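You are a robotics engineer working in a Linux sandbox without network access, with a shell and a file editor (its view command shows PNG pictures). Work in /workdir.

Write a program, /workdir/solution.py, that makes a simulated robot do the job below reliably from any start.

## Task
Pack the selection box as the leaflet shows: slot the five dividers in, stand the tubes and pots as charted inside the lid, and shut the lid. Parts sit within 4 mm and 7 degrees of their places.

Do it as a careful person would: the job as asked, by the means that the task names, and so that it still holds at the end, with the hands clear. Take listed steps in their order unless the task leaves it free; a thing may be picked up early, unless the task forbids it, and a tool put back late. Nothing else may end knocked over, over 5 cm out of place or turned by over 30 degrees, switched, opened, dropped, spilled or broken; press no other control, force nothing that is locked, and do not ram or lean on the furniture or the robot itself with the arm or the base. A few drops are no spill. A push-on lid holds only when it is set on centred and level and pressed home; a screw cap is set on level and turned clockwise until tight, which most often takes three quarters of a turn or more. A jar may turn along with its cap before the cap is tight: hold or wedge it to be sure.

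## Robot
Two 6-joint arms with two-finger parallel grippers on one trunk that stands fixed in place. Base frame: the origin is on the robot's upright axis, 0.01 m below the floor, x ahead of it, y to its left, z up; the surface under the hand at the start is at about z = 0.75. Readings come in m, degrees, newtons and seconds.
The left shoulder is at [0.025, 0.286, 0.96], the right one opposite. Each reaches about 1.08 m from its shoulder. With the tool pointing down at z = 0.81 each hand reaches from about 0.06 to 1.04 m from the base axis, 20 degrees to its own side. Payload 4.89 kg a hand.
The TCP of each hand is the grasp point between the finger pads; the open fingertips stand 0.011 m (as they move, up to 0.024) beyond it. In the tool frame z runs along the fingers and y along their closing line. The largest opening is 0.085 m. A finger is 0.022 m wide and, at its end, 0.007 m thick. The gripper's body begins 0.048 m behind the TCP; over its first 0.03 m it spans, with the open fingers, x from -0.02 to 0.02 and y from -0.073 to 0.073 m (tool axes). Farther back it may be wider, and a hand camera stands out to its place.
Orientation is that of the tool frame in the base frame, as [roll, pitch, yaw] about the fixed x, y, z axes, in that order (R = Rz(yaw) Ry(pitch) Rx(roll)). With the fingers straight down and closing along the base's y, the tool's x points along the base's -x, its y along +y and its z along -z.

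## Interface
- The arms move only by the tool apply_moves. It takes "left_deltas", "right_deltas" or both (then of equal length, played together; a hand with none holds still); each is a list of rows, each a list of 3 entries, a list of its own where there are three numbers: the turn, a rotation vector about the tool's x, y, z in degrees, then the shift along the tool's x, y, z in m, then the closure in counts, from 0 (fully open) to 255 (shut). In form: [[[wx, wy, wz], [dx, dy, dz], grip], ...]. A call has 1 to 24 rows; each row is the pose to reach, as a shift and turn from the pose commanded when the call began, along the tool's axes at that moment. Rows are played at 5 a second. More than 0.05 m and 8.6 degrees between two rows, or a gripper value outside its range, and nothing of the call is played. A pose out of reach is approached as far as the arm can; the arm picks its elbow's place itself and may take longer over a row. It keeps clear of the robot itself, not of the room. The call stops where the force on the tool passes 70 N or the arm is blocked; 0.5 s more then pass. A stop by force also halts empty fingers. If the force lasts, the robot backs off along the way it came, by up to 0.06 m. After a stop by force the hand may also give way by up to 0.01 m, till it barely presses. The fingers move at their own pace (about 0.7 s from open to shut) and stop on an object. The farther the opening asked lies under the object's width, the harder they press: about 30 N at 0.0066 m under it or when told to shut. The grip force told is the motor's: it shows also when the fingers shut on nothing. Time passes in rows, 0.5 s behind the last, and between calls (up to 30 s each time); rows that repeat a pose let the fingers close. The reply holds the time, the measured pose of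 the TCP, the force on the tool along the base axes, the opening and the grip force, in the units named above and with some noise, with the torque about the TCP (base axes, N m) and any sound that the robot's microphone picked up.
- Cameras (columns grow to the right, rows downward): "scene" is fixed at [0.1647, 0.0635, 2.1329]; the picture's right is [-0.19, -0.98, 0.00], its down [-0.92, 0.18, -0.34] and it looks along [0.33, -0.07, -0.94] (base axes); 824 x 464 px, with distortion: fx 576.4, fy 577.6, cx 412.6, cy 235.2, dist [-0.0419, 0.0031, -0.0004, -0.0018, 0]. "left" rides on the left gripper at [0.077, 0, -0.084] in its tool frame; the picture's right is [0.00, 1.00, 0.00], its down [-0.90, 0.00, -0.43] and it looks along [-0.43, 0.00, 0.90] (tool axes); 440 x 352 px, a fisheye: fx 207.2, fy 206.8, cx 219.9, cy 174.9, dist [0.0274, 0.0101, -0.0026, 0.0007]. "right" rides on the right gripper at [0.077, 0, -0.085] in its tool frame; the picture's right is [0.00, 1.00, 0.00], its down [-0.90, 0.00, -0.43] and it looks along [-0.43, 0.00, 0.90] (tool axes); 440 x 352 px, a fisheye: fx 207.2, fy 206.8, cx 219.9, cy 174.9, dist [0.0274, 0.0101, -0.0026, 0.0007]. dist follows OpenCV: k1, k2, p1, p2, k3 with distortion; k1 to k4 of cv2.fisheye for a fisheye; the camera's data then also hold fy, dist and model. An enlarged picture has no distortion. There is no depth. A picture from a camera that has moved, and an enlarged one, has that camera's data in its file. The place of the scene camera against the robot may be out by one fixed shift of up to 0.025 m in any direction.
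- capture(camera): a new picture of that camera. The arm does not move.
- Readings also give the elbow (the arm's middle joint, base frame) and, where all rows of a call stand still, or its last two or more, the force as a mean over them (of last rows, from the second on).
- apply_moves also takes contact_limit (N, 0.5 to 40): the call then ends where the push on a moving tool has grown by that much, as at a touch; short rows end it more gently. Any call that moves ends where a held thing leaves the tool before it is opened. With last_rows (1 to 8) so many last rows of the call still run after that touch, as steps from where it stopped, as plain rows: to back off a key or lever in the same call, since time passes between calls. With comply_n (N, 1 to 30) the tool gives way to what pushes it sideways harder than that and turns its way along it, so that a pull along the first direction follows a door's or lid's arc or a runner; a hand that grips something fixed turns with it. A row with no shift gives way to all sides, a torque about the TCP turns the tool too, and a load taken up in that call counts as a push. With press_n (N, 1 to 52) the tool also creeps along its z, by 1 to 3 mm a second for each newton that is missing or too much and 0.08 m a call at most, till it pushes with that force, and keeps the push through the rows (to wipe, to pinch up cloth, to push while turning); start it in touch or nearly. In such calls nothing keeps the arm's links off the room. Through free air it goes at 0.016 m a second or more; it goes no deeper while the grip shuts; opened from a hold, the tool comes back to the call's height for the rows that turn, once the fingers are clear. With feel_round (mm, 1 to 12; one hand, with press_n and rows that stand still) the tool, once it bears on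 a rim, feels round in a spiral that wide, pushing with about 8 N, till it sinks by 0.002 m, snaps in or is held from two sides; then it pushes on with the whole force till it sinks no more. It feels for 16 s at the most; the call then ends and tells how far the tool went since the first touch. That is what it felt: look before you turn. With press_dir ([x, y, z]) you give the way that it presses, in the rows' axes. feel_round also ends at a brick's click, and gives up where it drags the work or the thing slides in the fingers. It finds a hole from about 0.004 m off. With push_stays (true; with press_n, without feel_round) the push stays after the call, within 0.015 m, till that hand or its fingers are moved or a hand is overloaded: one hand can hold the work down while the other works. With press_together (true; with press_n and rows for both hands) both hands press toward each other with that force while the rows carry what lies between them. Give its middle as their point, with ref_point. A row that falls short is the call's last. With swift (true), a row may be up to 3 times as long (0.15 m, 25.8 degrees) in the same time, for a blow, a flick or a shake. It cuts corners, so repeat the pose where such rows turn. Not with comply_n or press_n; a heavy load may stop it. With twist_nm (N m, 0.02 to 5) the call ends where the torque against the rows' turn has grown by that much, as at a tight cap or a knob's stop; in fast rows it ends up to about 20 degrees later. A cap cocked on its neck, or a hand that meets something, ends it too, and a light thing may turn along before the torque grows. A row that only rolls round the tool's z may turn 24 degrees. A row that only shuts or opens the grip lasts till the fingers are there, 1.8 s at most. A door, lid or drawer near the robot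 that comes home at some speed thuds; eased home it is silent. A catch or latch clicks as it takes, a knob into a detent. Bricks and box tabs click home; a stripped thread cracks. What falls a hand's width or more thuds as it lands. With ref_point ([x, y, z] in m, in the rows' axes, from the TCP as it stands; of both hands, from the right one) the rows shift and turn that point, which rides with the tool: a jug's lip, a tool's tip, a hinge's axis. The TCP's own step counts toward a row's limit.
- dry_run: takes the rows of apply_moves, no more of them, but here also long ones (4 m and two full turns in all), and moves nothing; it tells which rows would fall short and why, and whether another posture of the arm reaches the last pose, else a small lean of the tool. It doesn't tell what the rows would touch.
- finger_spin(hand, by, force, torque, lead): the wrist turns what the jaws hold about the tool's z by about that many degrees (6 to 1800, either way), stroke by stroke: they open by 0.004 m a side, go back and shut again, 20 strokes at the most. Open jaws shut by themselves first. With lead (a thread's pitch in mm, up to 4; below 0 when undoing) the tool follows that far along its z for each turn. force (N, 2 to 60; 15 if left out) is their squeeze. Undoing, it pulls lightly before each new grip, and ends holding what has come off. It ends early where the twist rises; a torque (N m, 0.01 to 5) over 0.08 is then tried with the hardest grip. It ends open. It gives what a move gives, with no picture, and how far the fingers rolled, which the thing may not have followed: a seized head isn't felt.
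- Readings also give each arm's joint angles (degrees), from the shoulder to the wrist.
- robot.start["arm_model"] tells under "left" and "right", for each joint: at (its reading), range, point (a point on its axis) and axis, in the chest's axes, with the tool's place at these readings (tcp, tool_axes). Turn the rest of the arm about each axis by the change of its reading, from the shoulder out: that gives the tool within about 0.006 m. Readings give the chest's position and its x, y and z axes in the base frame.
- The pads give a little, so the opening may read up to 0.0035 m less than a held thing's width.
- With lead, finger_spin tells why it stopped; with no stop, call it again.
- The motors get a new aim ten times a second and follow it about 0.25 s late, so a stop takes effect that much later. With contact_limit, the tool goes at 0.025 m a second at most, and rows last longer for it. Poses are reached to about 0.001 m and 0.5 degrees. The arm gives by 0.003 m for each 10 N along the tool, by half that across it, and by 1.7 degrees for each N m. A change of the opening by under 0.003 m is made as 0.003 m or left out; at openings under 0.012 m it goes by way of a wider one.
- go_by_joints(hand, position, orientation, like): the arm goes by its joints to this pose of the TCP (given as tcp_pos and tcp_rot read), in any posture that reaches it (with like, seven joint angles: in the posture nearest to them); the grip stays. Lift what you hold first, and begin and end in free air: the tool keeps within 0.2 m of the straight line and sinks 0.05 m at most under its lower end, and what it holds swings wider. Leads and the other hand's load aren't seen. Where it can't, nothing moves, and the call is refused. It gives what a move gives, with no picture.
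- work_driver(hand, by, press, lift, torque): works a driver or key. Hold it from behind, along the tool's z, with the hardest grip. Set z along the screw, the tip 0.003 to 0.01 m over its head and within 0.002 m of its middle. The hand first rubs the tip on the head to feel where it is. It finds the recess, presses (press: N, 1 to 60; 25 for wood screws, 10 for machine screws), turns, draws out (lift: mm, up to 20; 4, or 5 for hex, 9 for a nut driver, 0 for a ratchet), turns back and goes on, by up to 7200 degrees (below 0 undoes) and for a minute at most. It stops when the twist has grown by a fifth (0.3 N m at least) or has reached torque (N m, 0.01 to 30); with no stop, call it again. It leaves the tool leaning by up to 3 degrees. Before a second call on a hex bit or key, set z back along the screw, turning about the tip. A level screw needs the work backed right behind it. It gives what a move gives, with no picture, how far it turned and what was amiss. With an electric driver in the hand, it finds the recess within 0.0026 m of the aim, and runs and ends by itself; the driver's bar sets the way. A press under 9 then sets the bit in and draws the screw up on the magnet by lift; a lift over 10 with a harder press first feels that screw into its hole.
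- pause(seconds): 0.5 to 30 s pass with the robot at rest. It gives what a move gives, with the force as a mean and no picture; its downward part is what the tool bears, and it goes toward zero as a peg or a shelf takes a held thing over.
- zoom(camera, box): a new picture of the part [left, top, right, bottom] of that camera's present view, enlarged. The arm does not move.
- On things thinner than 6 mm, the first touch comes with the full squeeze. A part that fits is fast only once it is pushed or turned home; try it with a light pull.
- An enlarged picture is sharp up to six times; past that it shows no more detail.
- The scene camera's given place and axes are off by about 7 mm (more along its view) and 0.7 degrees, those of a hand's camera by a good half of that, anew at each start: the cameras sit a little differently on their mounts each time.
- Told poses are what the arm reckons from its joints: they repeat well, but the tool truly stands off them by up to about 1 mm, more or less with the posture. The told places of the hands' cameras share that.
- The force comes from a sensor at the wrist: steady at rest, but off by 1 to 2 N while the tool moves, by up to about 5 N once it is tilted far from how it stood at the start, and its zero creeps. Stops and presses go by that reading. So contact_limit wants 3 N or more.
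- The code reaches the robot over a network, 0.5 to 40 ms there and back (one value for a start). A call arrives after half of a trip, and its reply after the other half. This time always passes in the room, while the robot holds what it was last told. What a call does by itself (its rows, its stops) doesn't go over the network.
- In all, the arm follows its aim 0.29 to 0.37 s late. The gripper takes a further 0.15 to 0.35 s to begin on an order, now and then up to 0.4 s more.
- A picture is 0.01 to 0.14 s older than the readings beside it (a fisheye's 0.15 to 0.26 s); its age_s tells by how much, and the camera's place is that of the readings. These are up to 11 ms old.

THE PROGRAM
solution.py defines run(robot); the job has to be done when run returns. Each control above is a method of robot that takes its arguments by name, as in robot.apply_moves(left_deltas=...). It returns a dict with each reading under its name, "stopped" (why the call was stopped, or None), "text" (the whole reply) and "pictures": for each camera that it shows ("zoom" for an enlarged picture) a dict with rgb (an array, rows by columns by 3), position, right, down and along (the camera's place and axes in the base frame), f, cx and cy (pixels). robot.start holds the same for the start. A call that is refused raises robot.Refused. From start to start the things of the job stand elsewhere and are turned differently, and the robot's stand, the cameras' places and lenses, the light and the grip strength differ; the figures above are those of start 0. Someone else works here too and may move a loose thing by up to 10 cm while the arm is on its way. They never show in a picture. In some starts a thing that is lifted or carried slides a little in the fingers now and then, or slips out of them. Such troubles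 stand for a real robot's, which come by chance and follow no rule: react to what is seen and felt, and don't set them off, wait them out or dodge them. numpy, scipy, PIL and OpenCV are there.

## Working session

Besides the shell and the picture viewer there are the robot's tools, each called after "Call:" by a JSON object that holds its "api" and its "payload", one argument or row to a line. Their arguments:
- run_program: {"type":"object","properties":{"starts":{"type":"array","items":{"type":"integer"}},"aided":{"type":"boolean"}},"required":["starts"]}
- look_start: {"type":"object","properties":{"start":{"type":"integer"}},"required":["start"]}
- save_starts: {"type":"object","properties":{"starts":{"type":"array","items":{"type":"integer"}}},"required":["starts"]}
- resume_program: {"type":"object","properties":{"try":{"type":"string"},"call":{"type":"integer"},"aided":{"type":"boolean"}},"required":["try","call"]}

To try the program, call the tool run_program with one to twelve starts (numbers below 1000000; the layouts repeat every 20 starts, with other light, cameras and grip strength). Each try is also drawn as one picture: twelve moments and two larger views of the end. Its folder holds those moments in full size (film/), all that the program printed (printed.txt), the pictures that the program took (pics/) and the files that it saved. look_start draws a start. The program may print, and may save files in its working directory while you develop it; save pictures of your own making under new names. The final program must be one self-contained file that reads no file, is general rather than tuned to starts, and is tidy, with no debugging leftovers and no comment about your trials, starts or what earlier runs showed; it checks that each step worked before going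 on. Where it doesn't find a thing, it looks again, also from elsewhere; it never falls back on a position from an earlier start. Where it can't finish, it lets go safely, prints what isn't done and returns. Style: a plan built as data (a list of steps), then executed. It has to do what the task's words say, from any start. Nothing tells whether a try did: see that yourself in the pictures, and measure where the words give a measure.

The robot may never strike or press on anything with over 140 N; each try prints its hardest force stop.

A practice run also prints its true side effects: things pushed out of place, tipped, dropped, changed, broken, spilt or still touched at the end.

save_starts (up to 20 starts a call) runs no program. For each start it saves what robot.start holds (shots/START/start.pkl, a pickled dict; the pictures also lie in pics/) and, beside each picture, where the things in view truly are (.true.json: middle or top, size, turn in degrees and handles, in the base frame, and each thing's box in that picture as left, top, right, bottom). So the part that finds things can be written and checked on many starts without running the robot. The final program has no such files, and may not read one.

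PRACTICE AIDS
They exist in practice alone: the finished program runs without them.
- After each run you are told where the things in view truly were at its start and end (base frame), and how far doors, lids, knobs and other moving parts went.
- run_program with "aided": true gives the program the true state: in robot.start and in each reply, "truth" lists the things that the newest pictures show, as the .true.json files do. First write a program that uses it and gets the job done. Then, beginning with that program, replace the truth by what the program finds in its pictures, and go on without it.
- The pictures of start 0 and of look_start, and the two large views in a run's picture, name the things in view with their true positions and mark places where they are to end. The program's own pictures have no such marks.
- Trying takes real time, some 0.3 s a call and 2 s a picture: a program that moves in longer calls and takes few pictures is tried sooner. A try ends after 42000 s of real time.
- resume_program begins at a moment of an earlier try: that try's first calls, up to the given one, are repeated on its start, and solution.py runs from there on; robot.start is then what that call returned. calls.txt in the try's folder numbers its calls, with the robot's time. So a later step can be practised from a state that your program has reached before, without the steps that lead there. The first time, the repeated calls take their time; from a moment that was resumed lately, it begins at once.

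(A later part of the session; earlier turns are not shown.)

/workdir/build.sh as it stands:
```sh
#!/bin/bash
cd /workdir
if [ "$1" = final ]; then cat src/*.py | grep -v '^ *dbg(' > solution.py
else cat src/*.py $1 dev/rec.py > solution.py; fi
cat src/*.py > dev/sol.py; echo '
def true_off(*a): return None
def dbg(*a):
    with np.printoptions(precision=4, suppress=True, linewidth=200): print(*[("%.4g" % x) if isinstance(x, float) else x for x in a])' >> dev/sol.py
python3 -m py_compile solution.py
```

```bash
cd /workdir && python3 dev/ev.py runs/014_*; ls runs/014_start118 runs/014_start118/film; grep -c -i click runs/014_*/log.txt
```

```text
== runs/014_start101
  96 LOCATE green pot 663.8 0.708 160 [156.0, 124.0] 0.9723 TRUE [ 0.7  0.2 -0.8] tilt 0
  110 seat [ 1.1047  0.0088 17.5811] 0.0024
  383 selection box shifted [-56. -18.   0.] in apply_moves limit
  385 selection box shifted [21. 10.  0.] in apply_moves
  403 MOVED purple pot
  436 cpu 51.15
== runs/014_start103
  99 seat [ 0.02    0.387  17.6363] 0.0023
  121 seat [-0.0267  0.0135 17.7359] 0.0023
  163 HANDOVER left [0.82   0.01   0.8132] [-0.0299  0.      0.0382]
  171 in_hand short divider [ 2.6276  0.2642 -0.0712] 0.2205 0.4111 74 was [ 1.1 -0.9  0.2] tilt 17 TRUE [-1.5 -1.2  0.3] tilt 17
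  182 in_hand short divider [-2.5113 -0.3339 -0.9863] 0.1575 0.9583 92 was [-1.6  0.1  0. ] tilt 0 TRUE [0.9 0.4 1. ] tilt 0
  394 cpu 34.04
== runs/014_start106
  372 cpu 32.3
== runs/014_start107
  386 cpu 38.07
== runs/014_start108
  105 in_hand short divider [ 3.0851 -0.2999 -0.4044] 0.9501 0.9474 90 was [ 1.6 -0.6 -1.8] tilt 0 TRUE [-1.4 -0.3 -1.4] tilt 0
  376 cpu 25.97
== runs/014_start110
  98 PLACED short divider [ 2.4  0.7 -0.2] tilt 0 True
  381 cpu 42.11
== runs/014_start111
  220 MOVED purple tube
  316 selection box shifted [-6.  0.  0.] in apply_moves limit
  333 PLACED red pot [ 2.7  0.2 -0.7] tilt 0 False
  447 cpu 44.8
== runs/014_start114
  76 in_hand long divider [-0.96   -1.6194 -0.0717] 0.09274 0.9365 59 was [-1.3  0.6  1.6] tilt 0 TRUE [-0.3  2.3  1.7] tilt 0
  155 seat [ 0.2374 -0.0068 17.108 ] 0.0024
  222 in_hand purple tube [-0.3695 -1.4353 -0.694 ] 0.4147 0.968 212 was [-0.2  0.7  0.9] tilt 0 TRUE [0.1 2.3 1.5] tilt 0
  253 MOVED orange tube
  397 cpu 31.83
== runs/014_start118
  236 selection box shifted [-37.   7.  12.] in apply_moves limit
  238 selection box shifted [ -5.   0. -12.] in apply_moves
  238 ASIDE orange tube [ 0.76 -0.05  0.74] 0 46
  239 FAIL fill cell 4 of the back row the orange tube slipped out of the fingers
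  251 BOX MOVED?
  274 MOVED yellow tube
  409 cpu 35.98
== runs/014_start119
  278 MOVED red pot
  389 cpu 39.89
runs/014_start118:
calls.txt
film
film.png
log.txt
pics
printed.txt
rec.pkl
snap.pkl
solution.py

runs/014_start118/film:
00_0s.png
01_29s.png
02_69s.png
03_97s.png
04_127s.png
05_162s.png
06_228s.png
07_287s.png
08_363s.png
09_451s.png
10_619s.png
11_708s.png
runs/014_start101/log.txt:1
runs/014_start103/log.txt:1
runs/014_start106/log.txt:1
runs/014_start107/log.txt:1
runs/014_start108/log.txt:1
runs/014_start110/log.txt:1
runs/014_start111/log.txt:1
runs/014_start114/log.txt:1
runs/014_start118/log.txt:1
runs/014_start119/log.txt:1
```

View /workdir/runs/014_start118/film.png

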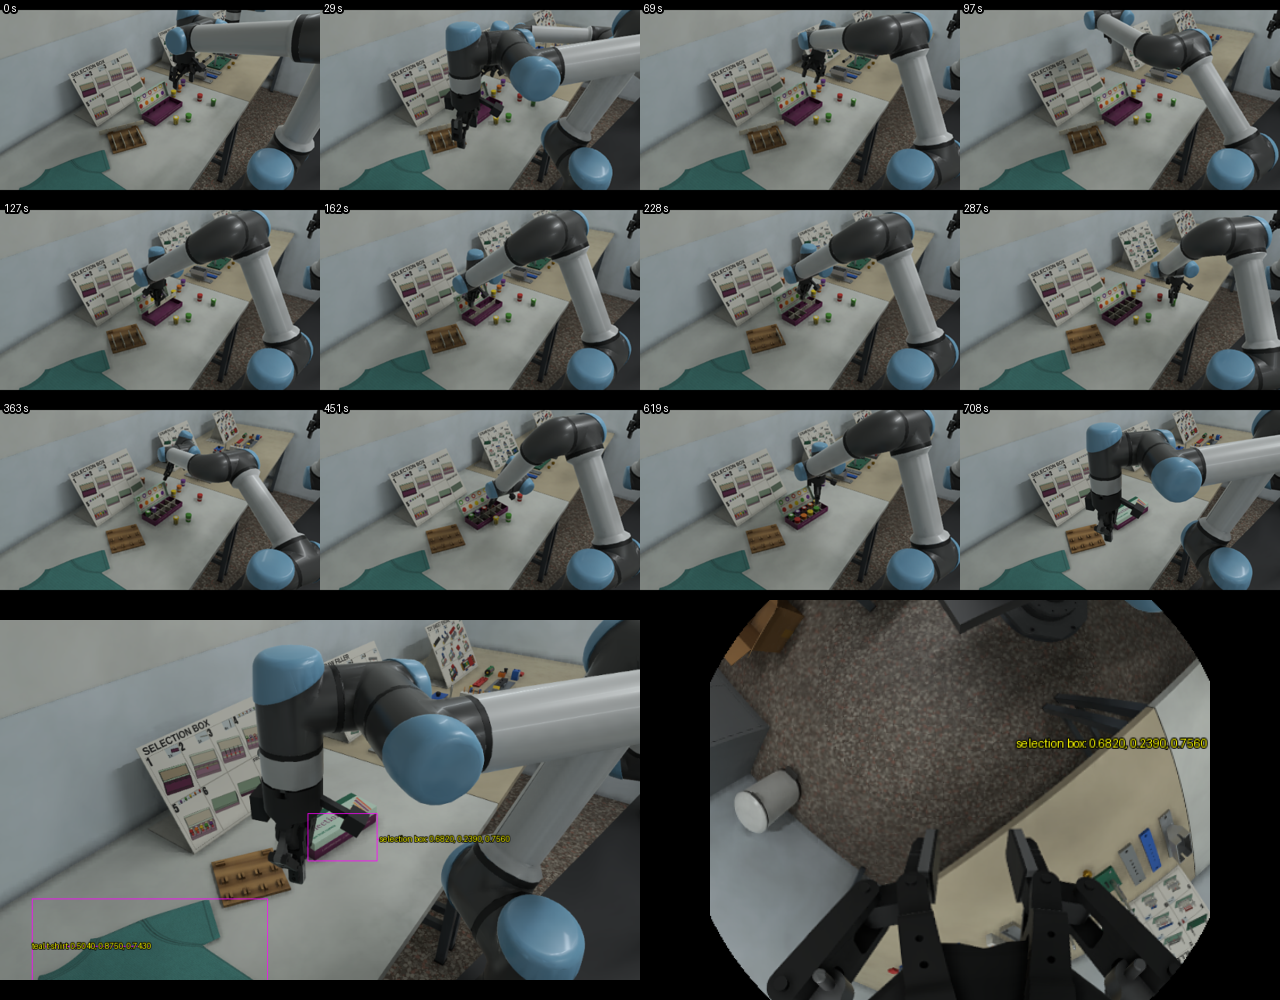

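```bash
cd /workdir && ./build.sh dev/e5.py && rm -rf runs/00* runs/010* runs/011* && df -h . | tail -1
```

```text
/dev/vda        252G  2.8G   79G   4% /
```

Call:
{"api": "run_program", "payload": {
  "starts": [0,2,4,5,9,12],
  "aided": true
}}

```text
start 0: the program ran to its end; ended at 776 s after 457 calls; force stops 0; side effects: none; picture: runs/015_start0/film.png
truly, at the start (base frame, m): selection box middle [0.678, 0.041, 0.766], turned -65.0 degrees; long divider middle [0.593, 0.343, 0.772], turned -50.0 degrees; short divider middle [0.483, 0.332, 0.772], turned 40.0 degrees; short divider middle [0.509, 0.3, 0.772], turned 40.0 degrees; short divider middle [0.535, 0.269, 0.772], turned 40.0 degrees; short divider middle [0.562, 0.237, 0.772], turned 40.0 degrees; green straw tube middle [0.721, -0.143, 0.772], turned -11.0 degrees; purple straw tube middle [0.723, -0.264, 0.772], turned 171.0 degrees; red straw tube middle [0.786, -0.223, 0.772], turned 132.0 degrees; orange straw tube middle [0.503, -0.286, 0.772], turned -143.0 degrees; yellow straw tube middle [0.82, -0.113, 0.772], turned -83.0 degrees; red sherbet pot middle [0.661, -0.216, 0.771], turned -73.0 degrees; orange sherbet pot middle [0.952, -0.147, 0.771], turned -155.0 degrees; yellow sherbet pot middle [0.526, 0.015, 0.771], turned -107.0 degrees; green sherbet pot middle [0.533, 0.133, 0.771], turned -134.0 degrees; purple sherbet pot middle [0.644, -0.15, 0.771], turned 120.0 degrees
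truly, at the end (base frame, m): selection box middle [0.678, 0.04, 0.766], turned -65.0 degrees; long divider middle [0.679, 0.04, 0.768], turned -65.0 degrees; short divider middle [0.648, 0.104, 0.768], turned 26.0 degrees; short divider middle [0.668, 0.061, 0.768], turned 26.0 degrees; short divider middle [0.689, 0.019, 0.768], turned 25.0 degrees; short divider middle [0.708, -0.023, 0.768], turned 25.0 degrees; green straw tube middle [0.659, 0.135, 0.776], turned -16.0 degrees; purple straw tube middle [0.68, 0.093, 0.776], turned 166.0 degrees; red straw tube middle [0.7, 0.05, 0.776], turned 128.0 degrees; orange straw tube middle [0.719, 0.008, 0.776], turned -146.0 degrees; yellow straw tube middle [0.74, -0.034, 0.776], turned -87.0 degrees; red sherbet pot middle [0.618, 0.115, 0.775], turned -76.0 degrees; yellow sherbet pot middle [0.658, 0.03, 0.775], turned -112.0 degrees; green sherbet pot middle [0.678, -0.011, 0.775], turned -139.0 degrees; purple sherbet pot middle [0.698, -0.055, 0.775], turned 112.0 degrees; teal t-shirt middle [0.49, 0.754, 0.752], its own corners (two of the hem, then the upper outer ends) [[0.266, 0.529, 0.752], [0.202, 0.888, 0.752], [0.567, 1.046, 0.752], [0.663, 0.506, 0.752]], the middle of its top edge [0.71, 0.793, 0.751], 100% lying open
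slot in short divider 3: dropped on purpose: short divider
fill cell 2 of the front row: dropped on purpose: orange pot
fill cell 5 of the front row: dropped on purpose: purple pot
The box is packed and shut.

start 2: the program ran to its end; ended at 524 s after 309 calls; force stops 0; side effects: none; picture: runs/015_start2/film.png
truly, at the start (base frame, m): selection box middle [0.653, 0.06, 0.761], turned -79.0 degrees; long divider middle [0.547, 0.343, 0.767], turned -53.0 degrees; short divider middle [0.436, 0.336, 0.767], turned 37.0 degrees; short divider middle [0.461, 0.304, 0.767], turned 37.0 degrees; short divider middle [0.486, 0.271, 0.767], turned 37.0 degrees; short divider middle [0.511, 0.239, 0.767], turned 37.0 degrees; green straw tube middle [0.51, -0.242, 0.767], turned -156.0 degrees; purple straw tube middle [0.767, -0.154, 0.767], turned 12.0 degrees; red straw tube middle [0.685, -0.105, 0.767], turned 90.0 degrees; orange straw tube middle [0.644, -0.212, 0.767], turned 16.0 degrees; yellow straw tube middle [0.723, -0.258, 0.767], turned -147.0 degrees; red sherbet pot middle [0.546, -0.176, 0.766], turned -127.0 degrees; yellow sherbet pot middle [0.897, -0.176, 0.766], turned 119.0 degrees; green sherbet pot middle [0.796, -0.21, 0.766], turned 39.0 degrees; purple sherbet pot middle [0.943, -0.229, 0.766], turned -27.0 degrees; selection box lid middle [0.735, 0.076, 0.814], turned to 113.4 degrees (shut 0.0, open 112.0)
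truly, at the end (base frame, m): selection box middle [0.653, 0.06, 0.761], turned -79.0 degrees; long divider middle [0.653, 0.06, 0.763], turned -79.0 degrees; short divider middle [0.639, 0.129, 0.763], turned 11.0 degrees; short divider middle [0.649, 0.083, 0.763], turned 11.0 degrees; short divider middle [0.658, 0.037, 0.763], turned 11.0 degrees; short divider middle [0.667, -0.009, 0.763], turned 11.0 degrees; green straw tube middle [0.657, 0.156, 0.771], turned -159.0 degrees; purple straw tube middle [0.667, 0.111, 0.771], turned 23.0 degrees; red straw tube middle [0.685, -0.079, 0.77], turned 99.0 degrees; orange straw tube middle [0.644, -0.212, 0.767], turned 16.0 degrees; yellow straw tube middle [0.723, -0.258, 0.767], turned -147.0 degrees; red sherbet pot middle [0.546, -0.176, 0.766], turned -127.0 degrees; orange sherbet pot middle [0.767, -0.003, 0.766], turned -45.0 degrees; yellow sherbet pot middle [0.897, -0.176, 0.766], turned 119.0 degrees; green sherbet pot middle [0.796, -0.21, 0.766], turned 39.0 degrees; purple sherbet pot middle [0.943, -0.229, 0.766], turned -27.0 degrees
truly, parts that move: selection box lid turns from 0 (shut) to 112 (open) degrees: 113.4 at the start, 113.4 to 114.2 on the way, 114.2 at the end
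slot in the long divider: dropped on purpose: long divider
fill cell 3 of the back row: dropped on purpose: red tube
fill cell 3 of the back row: the red tube could not be made out
fill cell 3 of the back row: the red tube could not be made out
fill cell 3 of the back row: the red tube could not be made out
Not done: fill cell 3 of the back row; fill cell 4 of the back row; fill cell 5 of the back row; fill cell 1 of the front row; fill cell 2 of the front row; fill cell 3 of the front row; fill cell 4 of the front row; fill cell 5 of the front row; check the packing; shut the lid

start 4: the program ran to its end; ended at 742 s after 427 calls; force stops 0; side effects: none; picture: runs/015_start4/film.png
truly, at the start (base frame, m): selection box middle [0.497, 0.032, 0.766], turned -1.0 degrees; long divider middle [0.716, 0.283, 0.772], turned -63.0 degrees; short divider middle [0.606, 0.295, 0.772], turned 27.0 degrees; short divider middle [0.625, 0.259, 0.772], turned 27.0 degrees; short divider middle [0.644, 0.223, 0.772], turned 27.0 degrees; short divider middle [0.662, 0.186, 0.772], turned 27.0 degrees; green straw tube middle [0.614, -0.132, 0.772], turned -76.0 degrees; purple straw tube middle [0.837, -0.226, 0.772], turned 83.0 degrees; red straw tube middle [0.746, -0.204, 0.772], turned -165.0 degrees; orange straw tube middle [0.534, -0.346, 0.772], turned 107.0 degrees; yellow straw tube middle [0.531, -0.192, 0.772], turned 159.0 degrees; red sherbet pot middle [0.67, -0.179, 0.771], turned -73.0 degrees; orange sherbet pot middle [0.924, -0.207, 0.771], turned 64.0 degrees; yellow sherbet pot middle [0.696, -0.008, 0.771], turned 121.0 degrees; green sherbet pot middle [0.818, -0.104, 0.771], turned -122.0 degrees; purple sherbet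 pot middle [0.718, -0.083, 0.771], turned 7.0 degrees
truly, at the end (base frame, m): selection box middle [0.497, 0.033, 0.766], turned -1.0 degrees; long divider middle [0.497, 0.033, 0.768], turned -2.0 degrees; short divider middle [0.427, 0.034, 0.768], turned 89.0 degrees; short divider middle [0.473, 0.034, 0.768], turned 89.0 degrees; short divider middle [0.521, 0.032, 0.768], turned 89.0 degrees; short divider middle [0.567, 0.031, 0.768], turned 89.0 degrees; green straw tube middle [0.404, 0.058, 0.776], turned -77.0 degrees; purple straw tube middle [0.45, 0.057, 0.776], turned 81.0 degrees; red straw tube middle [0.498, 0.057, 0.776], turned -165.0 degrees; orange straw tube middle [0.544, 0.056, 0.776], turned 109.0 degrees; yellow straw tube middle [0.591, 0.054, 0.776], turned 158.0 degrees; red sherbet pot middle [0.403, 0.012, 0.775], turned -76.0 degrees; orange sherbet pot middle [0.449, 0.011, 0.775], turned 64.0 degrees; yellow sherbet pot middle [0.496, 0.01, 0.775], turned 120.0 degrees; green sherbet pot middle [0.542, 0.01, 0.775], turned -124.0 degrees; purple sherbet pot middle [0.59, 0.007, 0.775], turned 6.0 degrees
fill cell 1 of the front row: dropped on purpose: red pot
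fill cell 5 of the front row: dropped on purpose: purple pot
The box is packed and shut.

start 5: the program ran to its end; ended at 898 s after 508 calls; force stops 0; side effects: none; picture: runs/015_start5/film.png
truly, at the start (base frame, m): selection box middle [0.588, 0.039, 0.747], turned -57.0 degrees; long divider middle [0.704, 0.313, 0.753], turned -71.0 degrees; short divider middle [0.597, 0.342, 0.753], turned 19.0 degrees; short divider middle [0.61, 0.303, 0.753], turned 19.0 degrees; short divider middle [0.623, 0.264, 0.753], turned 19.0 degrees; short divider middle [0.636, 0.225, 0.753], turned 19.0 degrees; green straw tube middle [0.789, -0.209, 0.753], turned 162.0 degrees; purple straw tube middle [0.802, -0.003, 0.753], turned 89.0 degrees; red straw tube middle [0.588, -0.245, 0.753], turned 23.0 degrees; orange straw tube middle [0.81, -0.059, 0.753], turned -88.0 degrees; yellow straw tube middle [0.581, -0.141, 0.753], turned -83.0 degrees; red sherbet pot middle [0.94, -0.142, 0.753], turned -6.0 degrees; orange sherbet pot middle [0.889, -0.245, 0.753], turned -124.0 degrees; yellow sherbet pot middle [0.775, -0.15, 0.753], turned -87.0 degrees; green sherbet pot middle [0.738, 0.001, 0.753], turned 20.0 degrees; purple sherbet pot middle [0.713, -0.236, 0.753], turned -93.0 degrees
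truly, at the end (base frame, m): selection box middle [0.589, 0.039, 0.747], turned -57.0 degrees; long divider middle [0.589, 0.039, 0.749], turned -57.0 degrees; short divider middle [0.55, 0.098, 0.749], turned 33.0 degrees; short divider middle [0.576, 0.059, 0.749], turned 33.0 degrees; short divider middle [0.602, 0.019, 0.749], turned 33.0 degrees; short divider middle [0.627, -0.02, 0.749], turned 33.0 degrees; green straw tube middle [0.557, 0.131, 0.757], turned 119.0 degrees; purple straw tube middle [0.583, 0.092, 0.757], turned 17.0 degrees; red straw tube middle [0.61, 0.051, 0.757], turned 26.0 degrees; orange straw tube middle [0.635, 0.012, 0.757], turned -115.0 degrees; yellow straw tube middle [0.66, -0.027, 0.757], turned -80.0 degrees; red sherbet pot middle [0.519, 0.105, 0.757], turned -18.0 degrees; orange sherbet pot middle [0.543, 0.065, 0.757], turned -121.0 degrees; yellow sherbet pot middle [0.569, 0.026, 0.757], turned -85.0 degrees; green sherbet pot middle [0.594, -0.013, 0.757], turned -7.0 degrees; purple sherbet pot middle [0.62, -0.053, 0.757], turned -90.0 degrees
slot in the long divider: dropped on purpose: long divider
slot in short divider 1: dropped on purpose: short divider
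slot in short divider 3: dropped on purpose: short divider
slot in short divider 4: dropped on purpose: short divider
The box is packed and shut.

start 9: the program ran to its end; ended at 1034 s after 605 calls; force stops 0; side effects: none; picture: runs/015_start9/film.png
truly, at the start (base frame, m): selection box middle [0.753, -0.045, 0.747], turned -87.0 degrees; long divider middle [0.792, 0.224, 0.753], turned -89.0 degrees; short divider middle [0.699, 0.284, 0.753], turned 1.0 degrees; short divider middle [0.699, 0.243, 0.753], turned 1.0 degrees; short divider middle [0.7, 0.202, 0.753], turned 1.0 degrees; short divider middle [0.7, 0.161, 0.753], turned 1.0 degrees; green straw tube middle [0.916, -0.297, 0.753], turned 115.0 degrees; purple straw tube middle [0.548, -0.317, 0.753], turned 8.0 degrees; red straw tube middle [0.543, -0.001, 0.753], turned 141.0 degrees; orange straw tube middle [0.648, -0.178, 0.753], turned -149.0 degrees; yellow straw tube middle [0.658, -0.268, 0.753], turned -26.0 degrees; red sherbet pot middle [0.943, -0.182, 0.753], turned -76.0 degrees; orange sherbet pot middle [0.57, -0.154, 0.753], turned 54.0 degrees; yellow sherbet pot middle [0.821, -0.223, 0.753], turned 77.0 degrees; green sherbet pot middle [0.729, -0.227, 0.753], turned -17.0 degrees; purple sherbet pot middle [0.827, -0.283, 0.753], turned 62.0 degrees
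truly, at the end (base frame, m): selection box middle [0.754, -0.046, 0.747], turned -87.0 degrees; long divider middle [0.753, -0.046, 0.749], turned -87.0 degrees; short divider middle [0.75, 0.024, 0.749], turned 3.0 degrees; short divider middle [0.752, -0.022, 0.749], turned 3.0 degrees; short divider middle [0.755, -0.069, 0.749], turned 3.0 degrees; short divider middle [0.757, -0.116, 0.749], turned 3.0 degrees; green straw tube middle [0.772, 0.05, 0.757], turned 118.0 degrees; purple straw tube middle [0.774, 0.002, 0.757], turned 20.0 degrees; red straw tube middle [0.777, -0.044, 0.757], turned 143.0 degrees; orange straw tube middle [0.78, -0.091, 0.757], turned -139.0 degrees; yellow straw tube middle [0.782, -0.139, 0.757], turned -24.0 degrees; orange sherbet pot middle [0.728, 0.0, 0.757], turned 57.0 degrees; yellow sherbet pot middle [0.731, -0.047, 0.757], turned 64.0 degrees; green sherbet pot middle [0.732, -0.094, 0.757], turned -15.0 degrees; purple sherbet pot middle [0.735, -0.141, 0.757], turned 60.0 degrees
slot in the long divider: the long divider slipped out of the fingers
slot in the long divider: dropped on purpose: long divider
slot in short divider 3: dropped on purpose: short divider
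fill cell 2 of the back row: dropped on purpose: purple tube
fill cell 2 of the back row: the purple tube could not be made out
fill cell 4 of the back row: dropped on purpose: orange tube
fill cell 4 of the back row: the orange tube slipped out of the fingers
fill cell 5 of the front row: dropped on purpose: purple pot
The box is packed and shut.

start 12: the program ran to its end; ended at 369 s after 201 calls; force stops 0; side effects: none; picture: runs/015_start12/film.png
truly, at the start (base frame, m): selection box middle [0.701, 0.163, 0.764], turned -83.0 degrees; long divider middle [0.689, 0.441, 0.77], turned -102.0 degrees; short divider middle [0.611, 0.52, 0.77], turned -12.0 degrees; short divider middle [0.603, 0.48, 0.77], turned -12.0 degrees; short divider middle [0.594, 0.44, 0.77], turned -12.0 degrees; short divider middle [0.586, 0.4, 0.77], turned -12.0 degrees; green straw tube middle [0.571, 0.101, 0.77], turned 5.0 degrees; purple straw tube middle [0.873, -0.082, 0.77], turned 37.0 degrees; red straw tube middle [0.816, 0.246, 0.77], turned -53.0 degrees; orange straw tube middle [0.607, -0.116, 0.77], turned -23.0 degrees; yellow straw tube middle [0.689, -0.155, 0.77], turned 166.0 degrees; red sherbet pot middle [0.511, 0.073, 0.769], turned 168.0 degrees; orange sherbet pot middle [0.814, 0.0, 0.769], turned 157.0 degrees; yellow sherbet pot middle [0.739, 0.005, 0.769], turned -88.0 degrees; green sherbet pot middle [0.444, -0.081, 0.769], turned 128.0 degrees; purple sherbet pot middle [0.812, -0.137, 0.769], turned 172.0 degrees
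truly, at the end (base frame, m): selection box middle [0.701, 0.162, 0.764], turned -83.0 degrees; long divider middle [0.702, 0.162, 0.766], turned -83.0 degrees; short divider middle [0.693, 0.232, 0.766], turned 7.0 degrees; short divider middle [0.602, 0.456, 0.762], turned -12.0 degrees; short divider middle [0.698, 0.186, 0.766], turned 7.0 degrees; short divider middle [0.704, 0.139, 0.766], turned 7.0 degrees; green straw tube middle [0.571, 0.101, 0.77], turned 5.0 degrees; purple straw tube middle [0.873, -0.082, 0.77], turned 37.0 degrees; orange straw tube middle [0.607, -0.116, 0.77], turned -23.0 degrees; yellow straw tube middle [0.689, -0.155, 0.77], turned 166.0 degrees; red sherbet pot middle [0.511, 0.073, 0.769], turned 168.0 degrees; orange sherbet pot middle [0.814, 0.0, 0.769], turned 157.0 degrees; yellow sherbet pot middle [0.739, 0.005, 0.769], turned -88.0 degrees; green sherbet pot middle [0.444, -0.081, 0.769], turned 128.0 degrees; purple sherbet pot middle [0.812, -0.137, 0.769], turned 172.0 degrees; teal t-shirt middle [0.562, 0.84, 0.75], its own corners (two of the hem, then the upper outer ends) [[0.32, 0.634, 0.75], [0.286, 0.997, 0.751], [0.662, 1.125, 0.751], [0.714, 0.579, 0.751]], the middle of its top edge [0.785, 0.861, 0.75], 100% lying open
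slot in short divider 2: dropped on purpose: short divider
slot in short divider 3: dropped on purpose: short divider
slot in short divider 4: no hand can get at the short divider
slot in short divider 4: no hand can get at the short divider
slot in short divider 4: no hand can get at the short divider
slot in short divider 4: no hand can get at the short divider
Not done: slot in short divider 4; fill cell 1 of the back row; fill cell 2 of the back row; fill cell 3 of the back row; fill cell 4 of the back row; fill cell 5 of the back row; fill cell 1 of the front row; fill cell 2 of the front row; fill cell 3 of the front row; fill cell 4 of the front row; fill cell 5 of the front row; check the packing; shut the lid
```

```bash
cd /workdir && python3 dev/ev.py runs/015_start{0,4,5,9,12} | cut -c1-140; grep -n -A400 "DROP red" runs/015_start2/log.txt | grep -v "cand [^r]" | cut -c1-150 | head -24
```

```text
== runs/015_start0
  131 DROP short divider 0.2692 [0.704  0.0348 0.8603]
  133 FAIL slot in short divider 3 dropped on purpose: short divider
  146 LOCATE short divider 834.1 0.8384 306 [21.5, 5.5] 0.1242 TRUE [ 0.8  0.8 -0.7] tilt 0
  287 MOVED red pot
  313 DROP orange pot 0.4508 [ 0.96   -0.1453  0.8548]
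  315 FAIL fill cell 2 of the front row dropped on purpose: orange pot
  327 LOCATE orange pot 916.9 0.896 267 [263.0, 144.0] 85.26 TRUE [ 0.  -0.5  0. ] tilt 86
  333 ASIDE orange pot [ 0.4987 -0.15    0.7664] 90 29.86
  347 ASIDE orange pot [ 0.58   -0.27    0.7501] 0 52.9
  350 in_hand orange pot [2.5079 0.0143 1.0451] 4.32 0.9459 70 was [ 1.3 -0.1  0.5] tilt 4 TRUE [ 0.3 -0.1 -0.5] tilt 4
  416 DROP purple pot 0.3859 [ 0.695  -0.0589  0.8597]
  418 FAIL fill cell 5 of the front row dropped on purpose: purple pot
  457 cpu 53.07
== runs/015_start4
  280 DROP red pot 0.3583 [ 0.4856 -0.0486  0.8602]
  282 FAIL fill cell 1 of the front row dropped on purpose: red pot
  365 DROP purple pot 0.4049 [ 0.722  -0.0865  0.8538]
  367 FAIL fill cell 5 of the front row dropped on purpose: purple pot
  379 LOCATE purple pot 880.6 0.878 259 [259.0, 165.0] 85.54 TRUE [-0.6  0.1 -0.2] tilt 86
  385 ASIDE purple pot [ 0.64   -0.13    0.7498] 0 53.14
  427 cpu 45.27
== runs/015_start5
  87 DROP long divider 0.3386 [0.6318 0.2275 0.9315]
  89 FAIL slot in the long divider dropped on purpose: long divider
  101 LOCATE long divider 2102 0.7077 339 [82.6, 2.1] 13.34 TRUE [-0.5  0.1  0. ] tilt 14
  135 DROP short divider 0.6742 [0.6149 0.3546 0.8271]
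  137 FAIL slot in short divider 1 dropped on purpose: short divider
  150 LOCATE short divider 734.6 0.6771 325 [19.1, 0.8] 0.4892 TRUE [ 0.3  0.6 -0.8] tilt 0
  202 DROP short divider 0.8259 [0.6455 0.2691 0.8263]
  204 FAIL slot in short divider 3 dropped on purpose: short divider
  216 LOCATE short divider 702.8 0.8625 414 [8.5, 1.5] 0.8264 TRUE [-0.9 -0.2 -0.4] tilt 0
  252 DROP short divider 0.7214 [0.6594 0.2323 0.8257]
  254 FAIL slot in short divider 4 dropped on purpose: short divider
  268 LOCATE short divider 903.1 0.5042 242 [4.4, 42.7] 1.579 TRUE [ 0.1 -1.1 -0.3] tilt 0
  376 MOVED yellow tube
  508 cpu 69.01
== runs/015_start9
  68 FAIL slot in the long divider the long divider slipped out of the fingers
  80 LOCATE long divider 1423 0.5583 268 [4.8, 38.3] 0.6728 TRUE [ 0.7 -0.8  1.5] tilt 1
  88 DROP long divider 0.3512 [0.7555 0.0314 0.8414]
  90 FAIL slot in the long divider dropped on purpose: long divider
  104 LOCATE long divider 2449 0.8319 386 [87.1, 2.9] 8.309 TRUE [ 0.4  0.5 -0.7] tilt 8
  176 DROP short divider 0.4624 [0.7298 0.2099 0.8271]
  178 FAIL slot in short divider 3 dropped on purpose: short divider
  191 LOCATE short divider 441.6 0.8417 404 [2.3, 1.2] 0.1771 TRUE [ 1.5 -0.6 -0.3] tilt 0
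  262 DROP purple tube 0.7595 [ 0.5484 -0.3128  0.8368]
  264 FAIL fill cell 2 of the back row dropped on purpose: purple tube
  276 LOCATE purple tube 603 0.533 97 [99.0, 0.0] 96.63 TRUE [ 1.1 -3.   2. ] tilt 89
  279 MOVED purple tube
  291 LOCATE purple tube 597.7 0.6298 114 [116.0, 0.0] 97.79 TRUE [ 1.2 -2.9  2.1] tilt 89
  294 MOVED purple tube
  306 LOCATE purple tube 597.7 0.5722 103 [104.0, 0.0] 96.79 TRUE [-0.3 -2.7  2. ] tilt 89
  309 MOVED purple tube
  321 LOCATE purple tube 591.5 0.5934 108 [112.0, 0.0] 96.22 TRUE [ 0.8 -2.5  1.7] tilt 89
  324 MOVED purple tube
  324 FAIL fill cell 2 of the back row the purple tube could not be made out
  336 LOCATE purple tube 573.2 0.6297 216 [216.0, 0.0] 89.75 TRUE [-0.8 -0.4 -0.1] tilt 89
  342 ASIDE purple tube [ 0.56   -0.31    0.7322] 0 23.85
  393 DROP orange tube 0.01483 [ 0.7232 -0.1279  0.8421]
  395 FAIL fill cell 4 of the back row dropped on purpose: orange tube
  401 MOVED orange tube
  413 LOCATE orange tube 726.6 0.9336 520 [522.0, 48.0] 45.03 TRUE [-0.3 -0.5  0.2] tilt 45
  420 FAIL fill cell 4 of the back row the orange tube slipped out of the fingers
  544 DROP purple pot 0.4526 [ 0.8308 -0.284   0.8359]
  546 FAIL fill cell 5 of the front row dropped on purpose: purple pot
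  558 LOCATE purple pot 818.5 0.6429 189 [186.0, 139.0] 88.35 TRUE [-1.3 -1.5  1.2] tilt 86
  564 ASIDE purple pot [ 0.6    -0.13    0.7322] 0 60.35
  605 cpu 119.1
== runs/015_start12
  120 DROP short divider 0.6975 [0.6256 0.4661 0.8422]
  122 FAIL slot in short divider 2 dropped on purpose: short divider
  135 LOCATE short divider 1454 0.7686 289 [181.3, 2.8] 65 TRUE [-1.2 -0.4  0.3] tilt 70
  164 DROP short divider 0.7629 [0.6095 0.3953 0.8422]
  166 FAIL slot in short divider 3 dropped on purpose: short divider
  179 LOCATE short divider 790.4 0.5958 286 [42.1, 1.4] 0.5216 TRUE [0.3 0.7 0.5] tilt 0
  200 FAIL slot in short divider 4 no hand can get at the short divider
  200 FAIL slot in short divider 4 no hand can get at the short divider
  200 FAIL slot in short divider 4 no hand can get at the short divider
  200 FAIL slot in short divider 4 no hand can get at the short divider
  201 cpu 31.54
180:[234] DROP red tube 0.6016 [ 0.6856 -0.1042  0.8492]
181-[236] FAIL fill cell 3 of the back row dropped on purpose: red tube
182-[239]   cand red pot [ 0.5458 -0.175   0.7453] 0.7929 111
183-[239]   cand red pot [ 0.6849 -0.0849  0.7453] 0.3803 54
184-[239]   cand red tube [ 0.6852 -0.0676  0.7453] 0.5647 144
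188-[239] PLAN red tube right 1.13 tilt 8 w 0.029 0.0002225 44.78 0.055 [0. 0. 0.]
189-[242]   cand red tube [ 0.6851 -0.0682  0.7453] 0.2646 68
190-[242] refit red tube [-0.0938 -0.5735] 0.2568 66 TRUE [ -0.1 -10.8   2.7] tilt 40
191-[242] MOVED red tube
192-[245]   cand red pot [ 0.5448 -0.1753  0.7453] 0.5641 44
193-[245]   cand red tube [ 0.6854 -0.0668  0.7453] 0.6132 176
197-[245] PLAN red tube right 1.142 tilt 8 w 0.029 0.0002225 44.79 0.055 [0. 0. 0.]
198-[248]   cand red tube [ 0.6851 -0.0686  0.7453] 0.249 64
199-[248] refit red tube [-0.3737 -1.722 ] 0.2763 71 TRUE [ -0.  -10.5   2.7] tilt 40
200-[248] MOVED red tube
201-[251]   cand red pot [ 0.5453 -0.1745  0.7453] 0.5714 48
202-[251]   cand red tube [ 0.6852 -0.0666  0.7453] 0.6167 177
206-[251] PLAN red tube right 1.137 tilt 8 w 0.029 0.0002225 44.79 0.055 [0. 0. 0.]
207-[254]   cand red tube [ 0.685  -0.0683  0.7453] 0.2549 65
208-[254] refit red tube [-0.1801 -1.691 ] 0.2627 67 TRUE [ -0.  -10.7   2.7] tilt 40
209-[254] MOVED red tube
210-[257]   cand red pot [ 0.5449 -0.1747  0.7453] 0.5641 44
211-[257]   cand red tube [ 0.6852 -0.0666  0.7453] 0.6132 176
215-[257] PLAN red tube right 1.137 tilt 8 w 0.029 0.0002225 44.79 0.055 [0. 0. 0.]
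```

```bash
cd /workdir && python3 dev/t11.py runs/015_start9/locate{276,291,413,558}.pkl runs/015_start12/locate135.pkl runs/015_start9/locate191.pkl; grep -A3 "LOCATE purple tube" runs/015_start9/log.txt | head -5 | cut -c1-150; grep "refit purple" runs/015_start9/log.txt | head -5;  awk -F'[][]' '$2>=413 && $2<=500' runs/015_start9/log.txt | grep -v "cand [^o]" | cut -c1-140 | head -50
```

```text
runs/015_start9/locate276.pkl LOCATE purple tube 605.5 0.544 99 [102.0, 0.0] 96.54 TRUE [-3.2  0.2  2.1] tilt 89
   -> True
runs/015_start9/locate291.pkl LOCATE purple tube 601 0.6354 115 [114.0, 0.0] 97.74 TRUE [ 1.2 -2.9  2.1] tilt 89
   -> True
runs/015_start9/locate413.pkl LOCATE orange tube 726.7 0.9305 522 [523.0, 46.0] 45.05 TRUE [-0.5 -0.4  0.2] tilt 45
   -> True
runs/015_start9/locate558.pkl LOCATE purple pot 819 0.646 188 [185.0, 129.0] 88.27 TRUE [ 1.2 -1.5  1.2] tilt 86
   -> True
runs/015_start12/locate135.pkl LOCATE short divider 1453 0.766 288 [2.9, 182.0] 64.99 TRUE [1.2 0.4 0.3] tilt 70
   -> True
runs/015_start9/locate191.pkl LOCATE short divider 440.8 0.8458 406 [1.2, 2.4] 0.06904 TRUE [ 1.4 -0.6 -0.4] tilt 0
   -> True
[276] LOCATE purple tube 603 0.533 97 [99.0, 0.0] 96.63 TRUE [ 1.1 -3.   2. ] tilt 89
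[276] PLAN purple tube right 3.141 tilt 64.63 w 0.029 -0.01015 -13.72 0.055 [0. 0. 0.]
[279] refit purple tube [-1.584   0.4048] 0.3333 21 TRUE [-3.  -0.9  3.7] tilt 89
[279] MOVED purple tube
--
[279] refit purple tube [-1.584   0.4048] 0.3333 21 TRUE [-3.  -0.9  3.7] tilt 89
[294] refit purple tube [-1.2168  0.3846] 0.3333 21 TRUE [-2.9 -0.9  3.3] tilt 89
[309] refit purple tube [-1.1328  0.5284] 0.381 24 TRUE [-2.5 -0.6  3.2] tilt 89
[324] refit purple tube [-1.2541  0.1179] 0.3175 20 TRUE [-2.4 -0.8  2.9] tilt 89
[339] refit purple tube [-0.0542 -0.5117] 0.6741 151 TRUE [-0.2  0.6 -0.2] tilt 89
[413]   cand orange tube [ 0.749  -0.1535  0.7362] 0.3904 89
[413] LOCATE orange tube 726.6 0.9336 520 [522.0, 48.0] 45.03 TRUE [-0.3 -0.5  0.2] tilt 45
[413] PLAN orange tube right 1.001 tilt 6.026 w 0.029 -0.01205 -44.29 0.055 [0. 0. 0.]
[417]   cand orange pot [ 0.7327 -0.1429  0.7362] 0.2891 37
[417] refit orange tube [-0.2133 -0.5397] 1 223 TRUE [-0.3 -0.3  0. ] tilt 45
[419] gripped False 0.0007226 0.0287 19.9
[420]    ! apply_moves stopped in row 6 (right hand): the held thing left the tool; the commanded pose is now the {}
[420] FAIL fill cell 4 of the back row the orange tube slipped out of the fingers
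[423]   cand orange pot [ 0.57   -0.1535  0.7322] 0.7185 97
[423]   cand orange tube [ 0.7404 -0.1377  0.7362] 0.9701 260
[423] PLAN orange tube right 0.8 tilt 0 w 0.029 -2.836e-18 -30 0.055 [0. 0. 0.]
[426]   cand orange tube [ 0.7404 -0.138   0.7362] 0.9919 245
[428] gripped False 0.0006158 0.0287 19.2
[432] fit_box [0.3681 0.3568 0.    ] 0.01313 0.784 381
[434] in_hand orange tube [ 0.1373  0.5076 -0.764 ] 0.3322 1 207 was [-0.2 -0.2 -1.3] tilt 0 TRUE [-0.4 -0.6 -0.5] tilt 0
[437]    ! apply_moves stopped in row 15 (right hand): the force on the tool changed by as much as was asked; the {}
[437] seat [ 0.1048  0.0797 -0.6654] 0.0287
[441] fit_box [ 0.0573 -0.1931  0.    ] 0.004825 0.7815 397
[441] refit orange tube [0.1955 0.7097] 1 247 TRUE [ 0.6  0.4 -1.2] tilt 0
[441] PLACED orange tube [-0.1  0.6 -1.2] tilt 0 True
[441] PLAN yellow tube right 1.067 tilt 8 w 0.029 0.0002225 29.78 0.055 [0. 0. 0.]
[446] gripped False 0.000676 0.0292 19.6
[450] fit_box [0.4534 0.181  0.    ] 0.006976 0.787 255
[452] in_hand yellow tube [ 0.4022  0.0782 -0.8341] 0.07933 1 214 was [-0.6 -0.4 -0.7] tilt 0 TRUE [-0.9 -0.5  0.1] tilt 0
[455]    ! apply_moves stopped in row 15 (right hand): the force on the tool changed by as much as was asked; the {}
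[455] seat [ 0.6139 -0.3457 -0.7342] 0.0292
[459] fit_box [-0.1706  0.083   0.    ] 0.002878 0.7812 275
[459] refit yellow tube [ 0.1214 -0.448 ] 1 254 TRUE [ 0.4 -0.1 -1.2] tilt 0
[459] PLACED yellow tube [ 0.9  0.  -1.2] tilt 0 True
[462] fit_box [-0.44   -0.1329  0.    ] -0.01931 0.9563 153
[462] fit_box [ 0.0006 -0.0024  0.    ] 0.0008031 0.9563 153
[462] fit_box [ 2.2395 -0.1019  0.    ] 0.0098 0.6513 99
[462] fit_box [ 0.8927 -0.0167  0.    ] -0.008092 0.6382 97
[462] fit_box [-4.5598 -0.1446  0.    ] -0.03611 0.6184 94
[462] fit_box [ 0.0423 -0.0114  0.    ] 0.007295 0.5875 94
[462] lid 112.9 0.8947 102
[462] PLAN red pot right 1.222 tilt 8 w 0.0326 -0.0001762 14.92 0.0586 [0. 0. 0.]
[467] gripped False 0.000835 0.0325 19.6
[471] fit_box [-0.3573 -0.1822  0.    ] 0.007793 0.6414 195
[473] in_hand red pot [ 0.133  -0.0021  0.1505] 0.3187 1 83 was [ 0.3 -0.6 -0.1] tilt 1 TRUE [ 0.2 -0.5 -0.3] tilt 1
[476]    ! apply_moves stopped in row 15 (right hand): the force on the tool changed by as much as was asked; the {}
[476] seat [-0.0808  0.3782 -0.1468] 0.0325
[480] fit_box [-0.1045 -0.1328  0.    ] -0.06449 0.6589 226
[480] refit red pot [-0.0497  0.2866] 0.9535 82 TRUE [ 0.8  0.4 -0.5] tilt 0
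[480] PLACED red pot [ 0.5  0.3 -0.5] tilt 0 True
[480] PLAN orange pot right 0.8 tilt 0 w 0.0326 -2.795e-18 -45 0.0586 [0. 0. 0.]
[483]   cand orange pot [ 0.5698 -0.1535  0.7322] 0.7231 94
[485] gripped False 0.0007478 0.032 19.5
[489] fit_box [ 0.4822 -0.4496  0.    ] -0.08149 0.6607 111
[491] in_hand orange pot [ 0.0584 -0.0285 -0.1836] 0.6476 0.9639 80 was [ 0.5 -0.6 -1.1] tilt 1 TRUE [ 0.2 -0.5 -0.9] tilt 1
```

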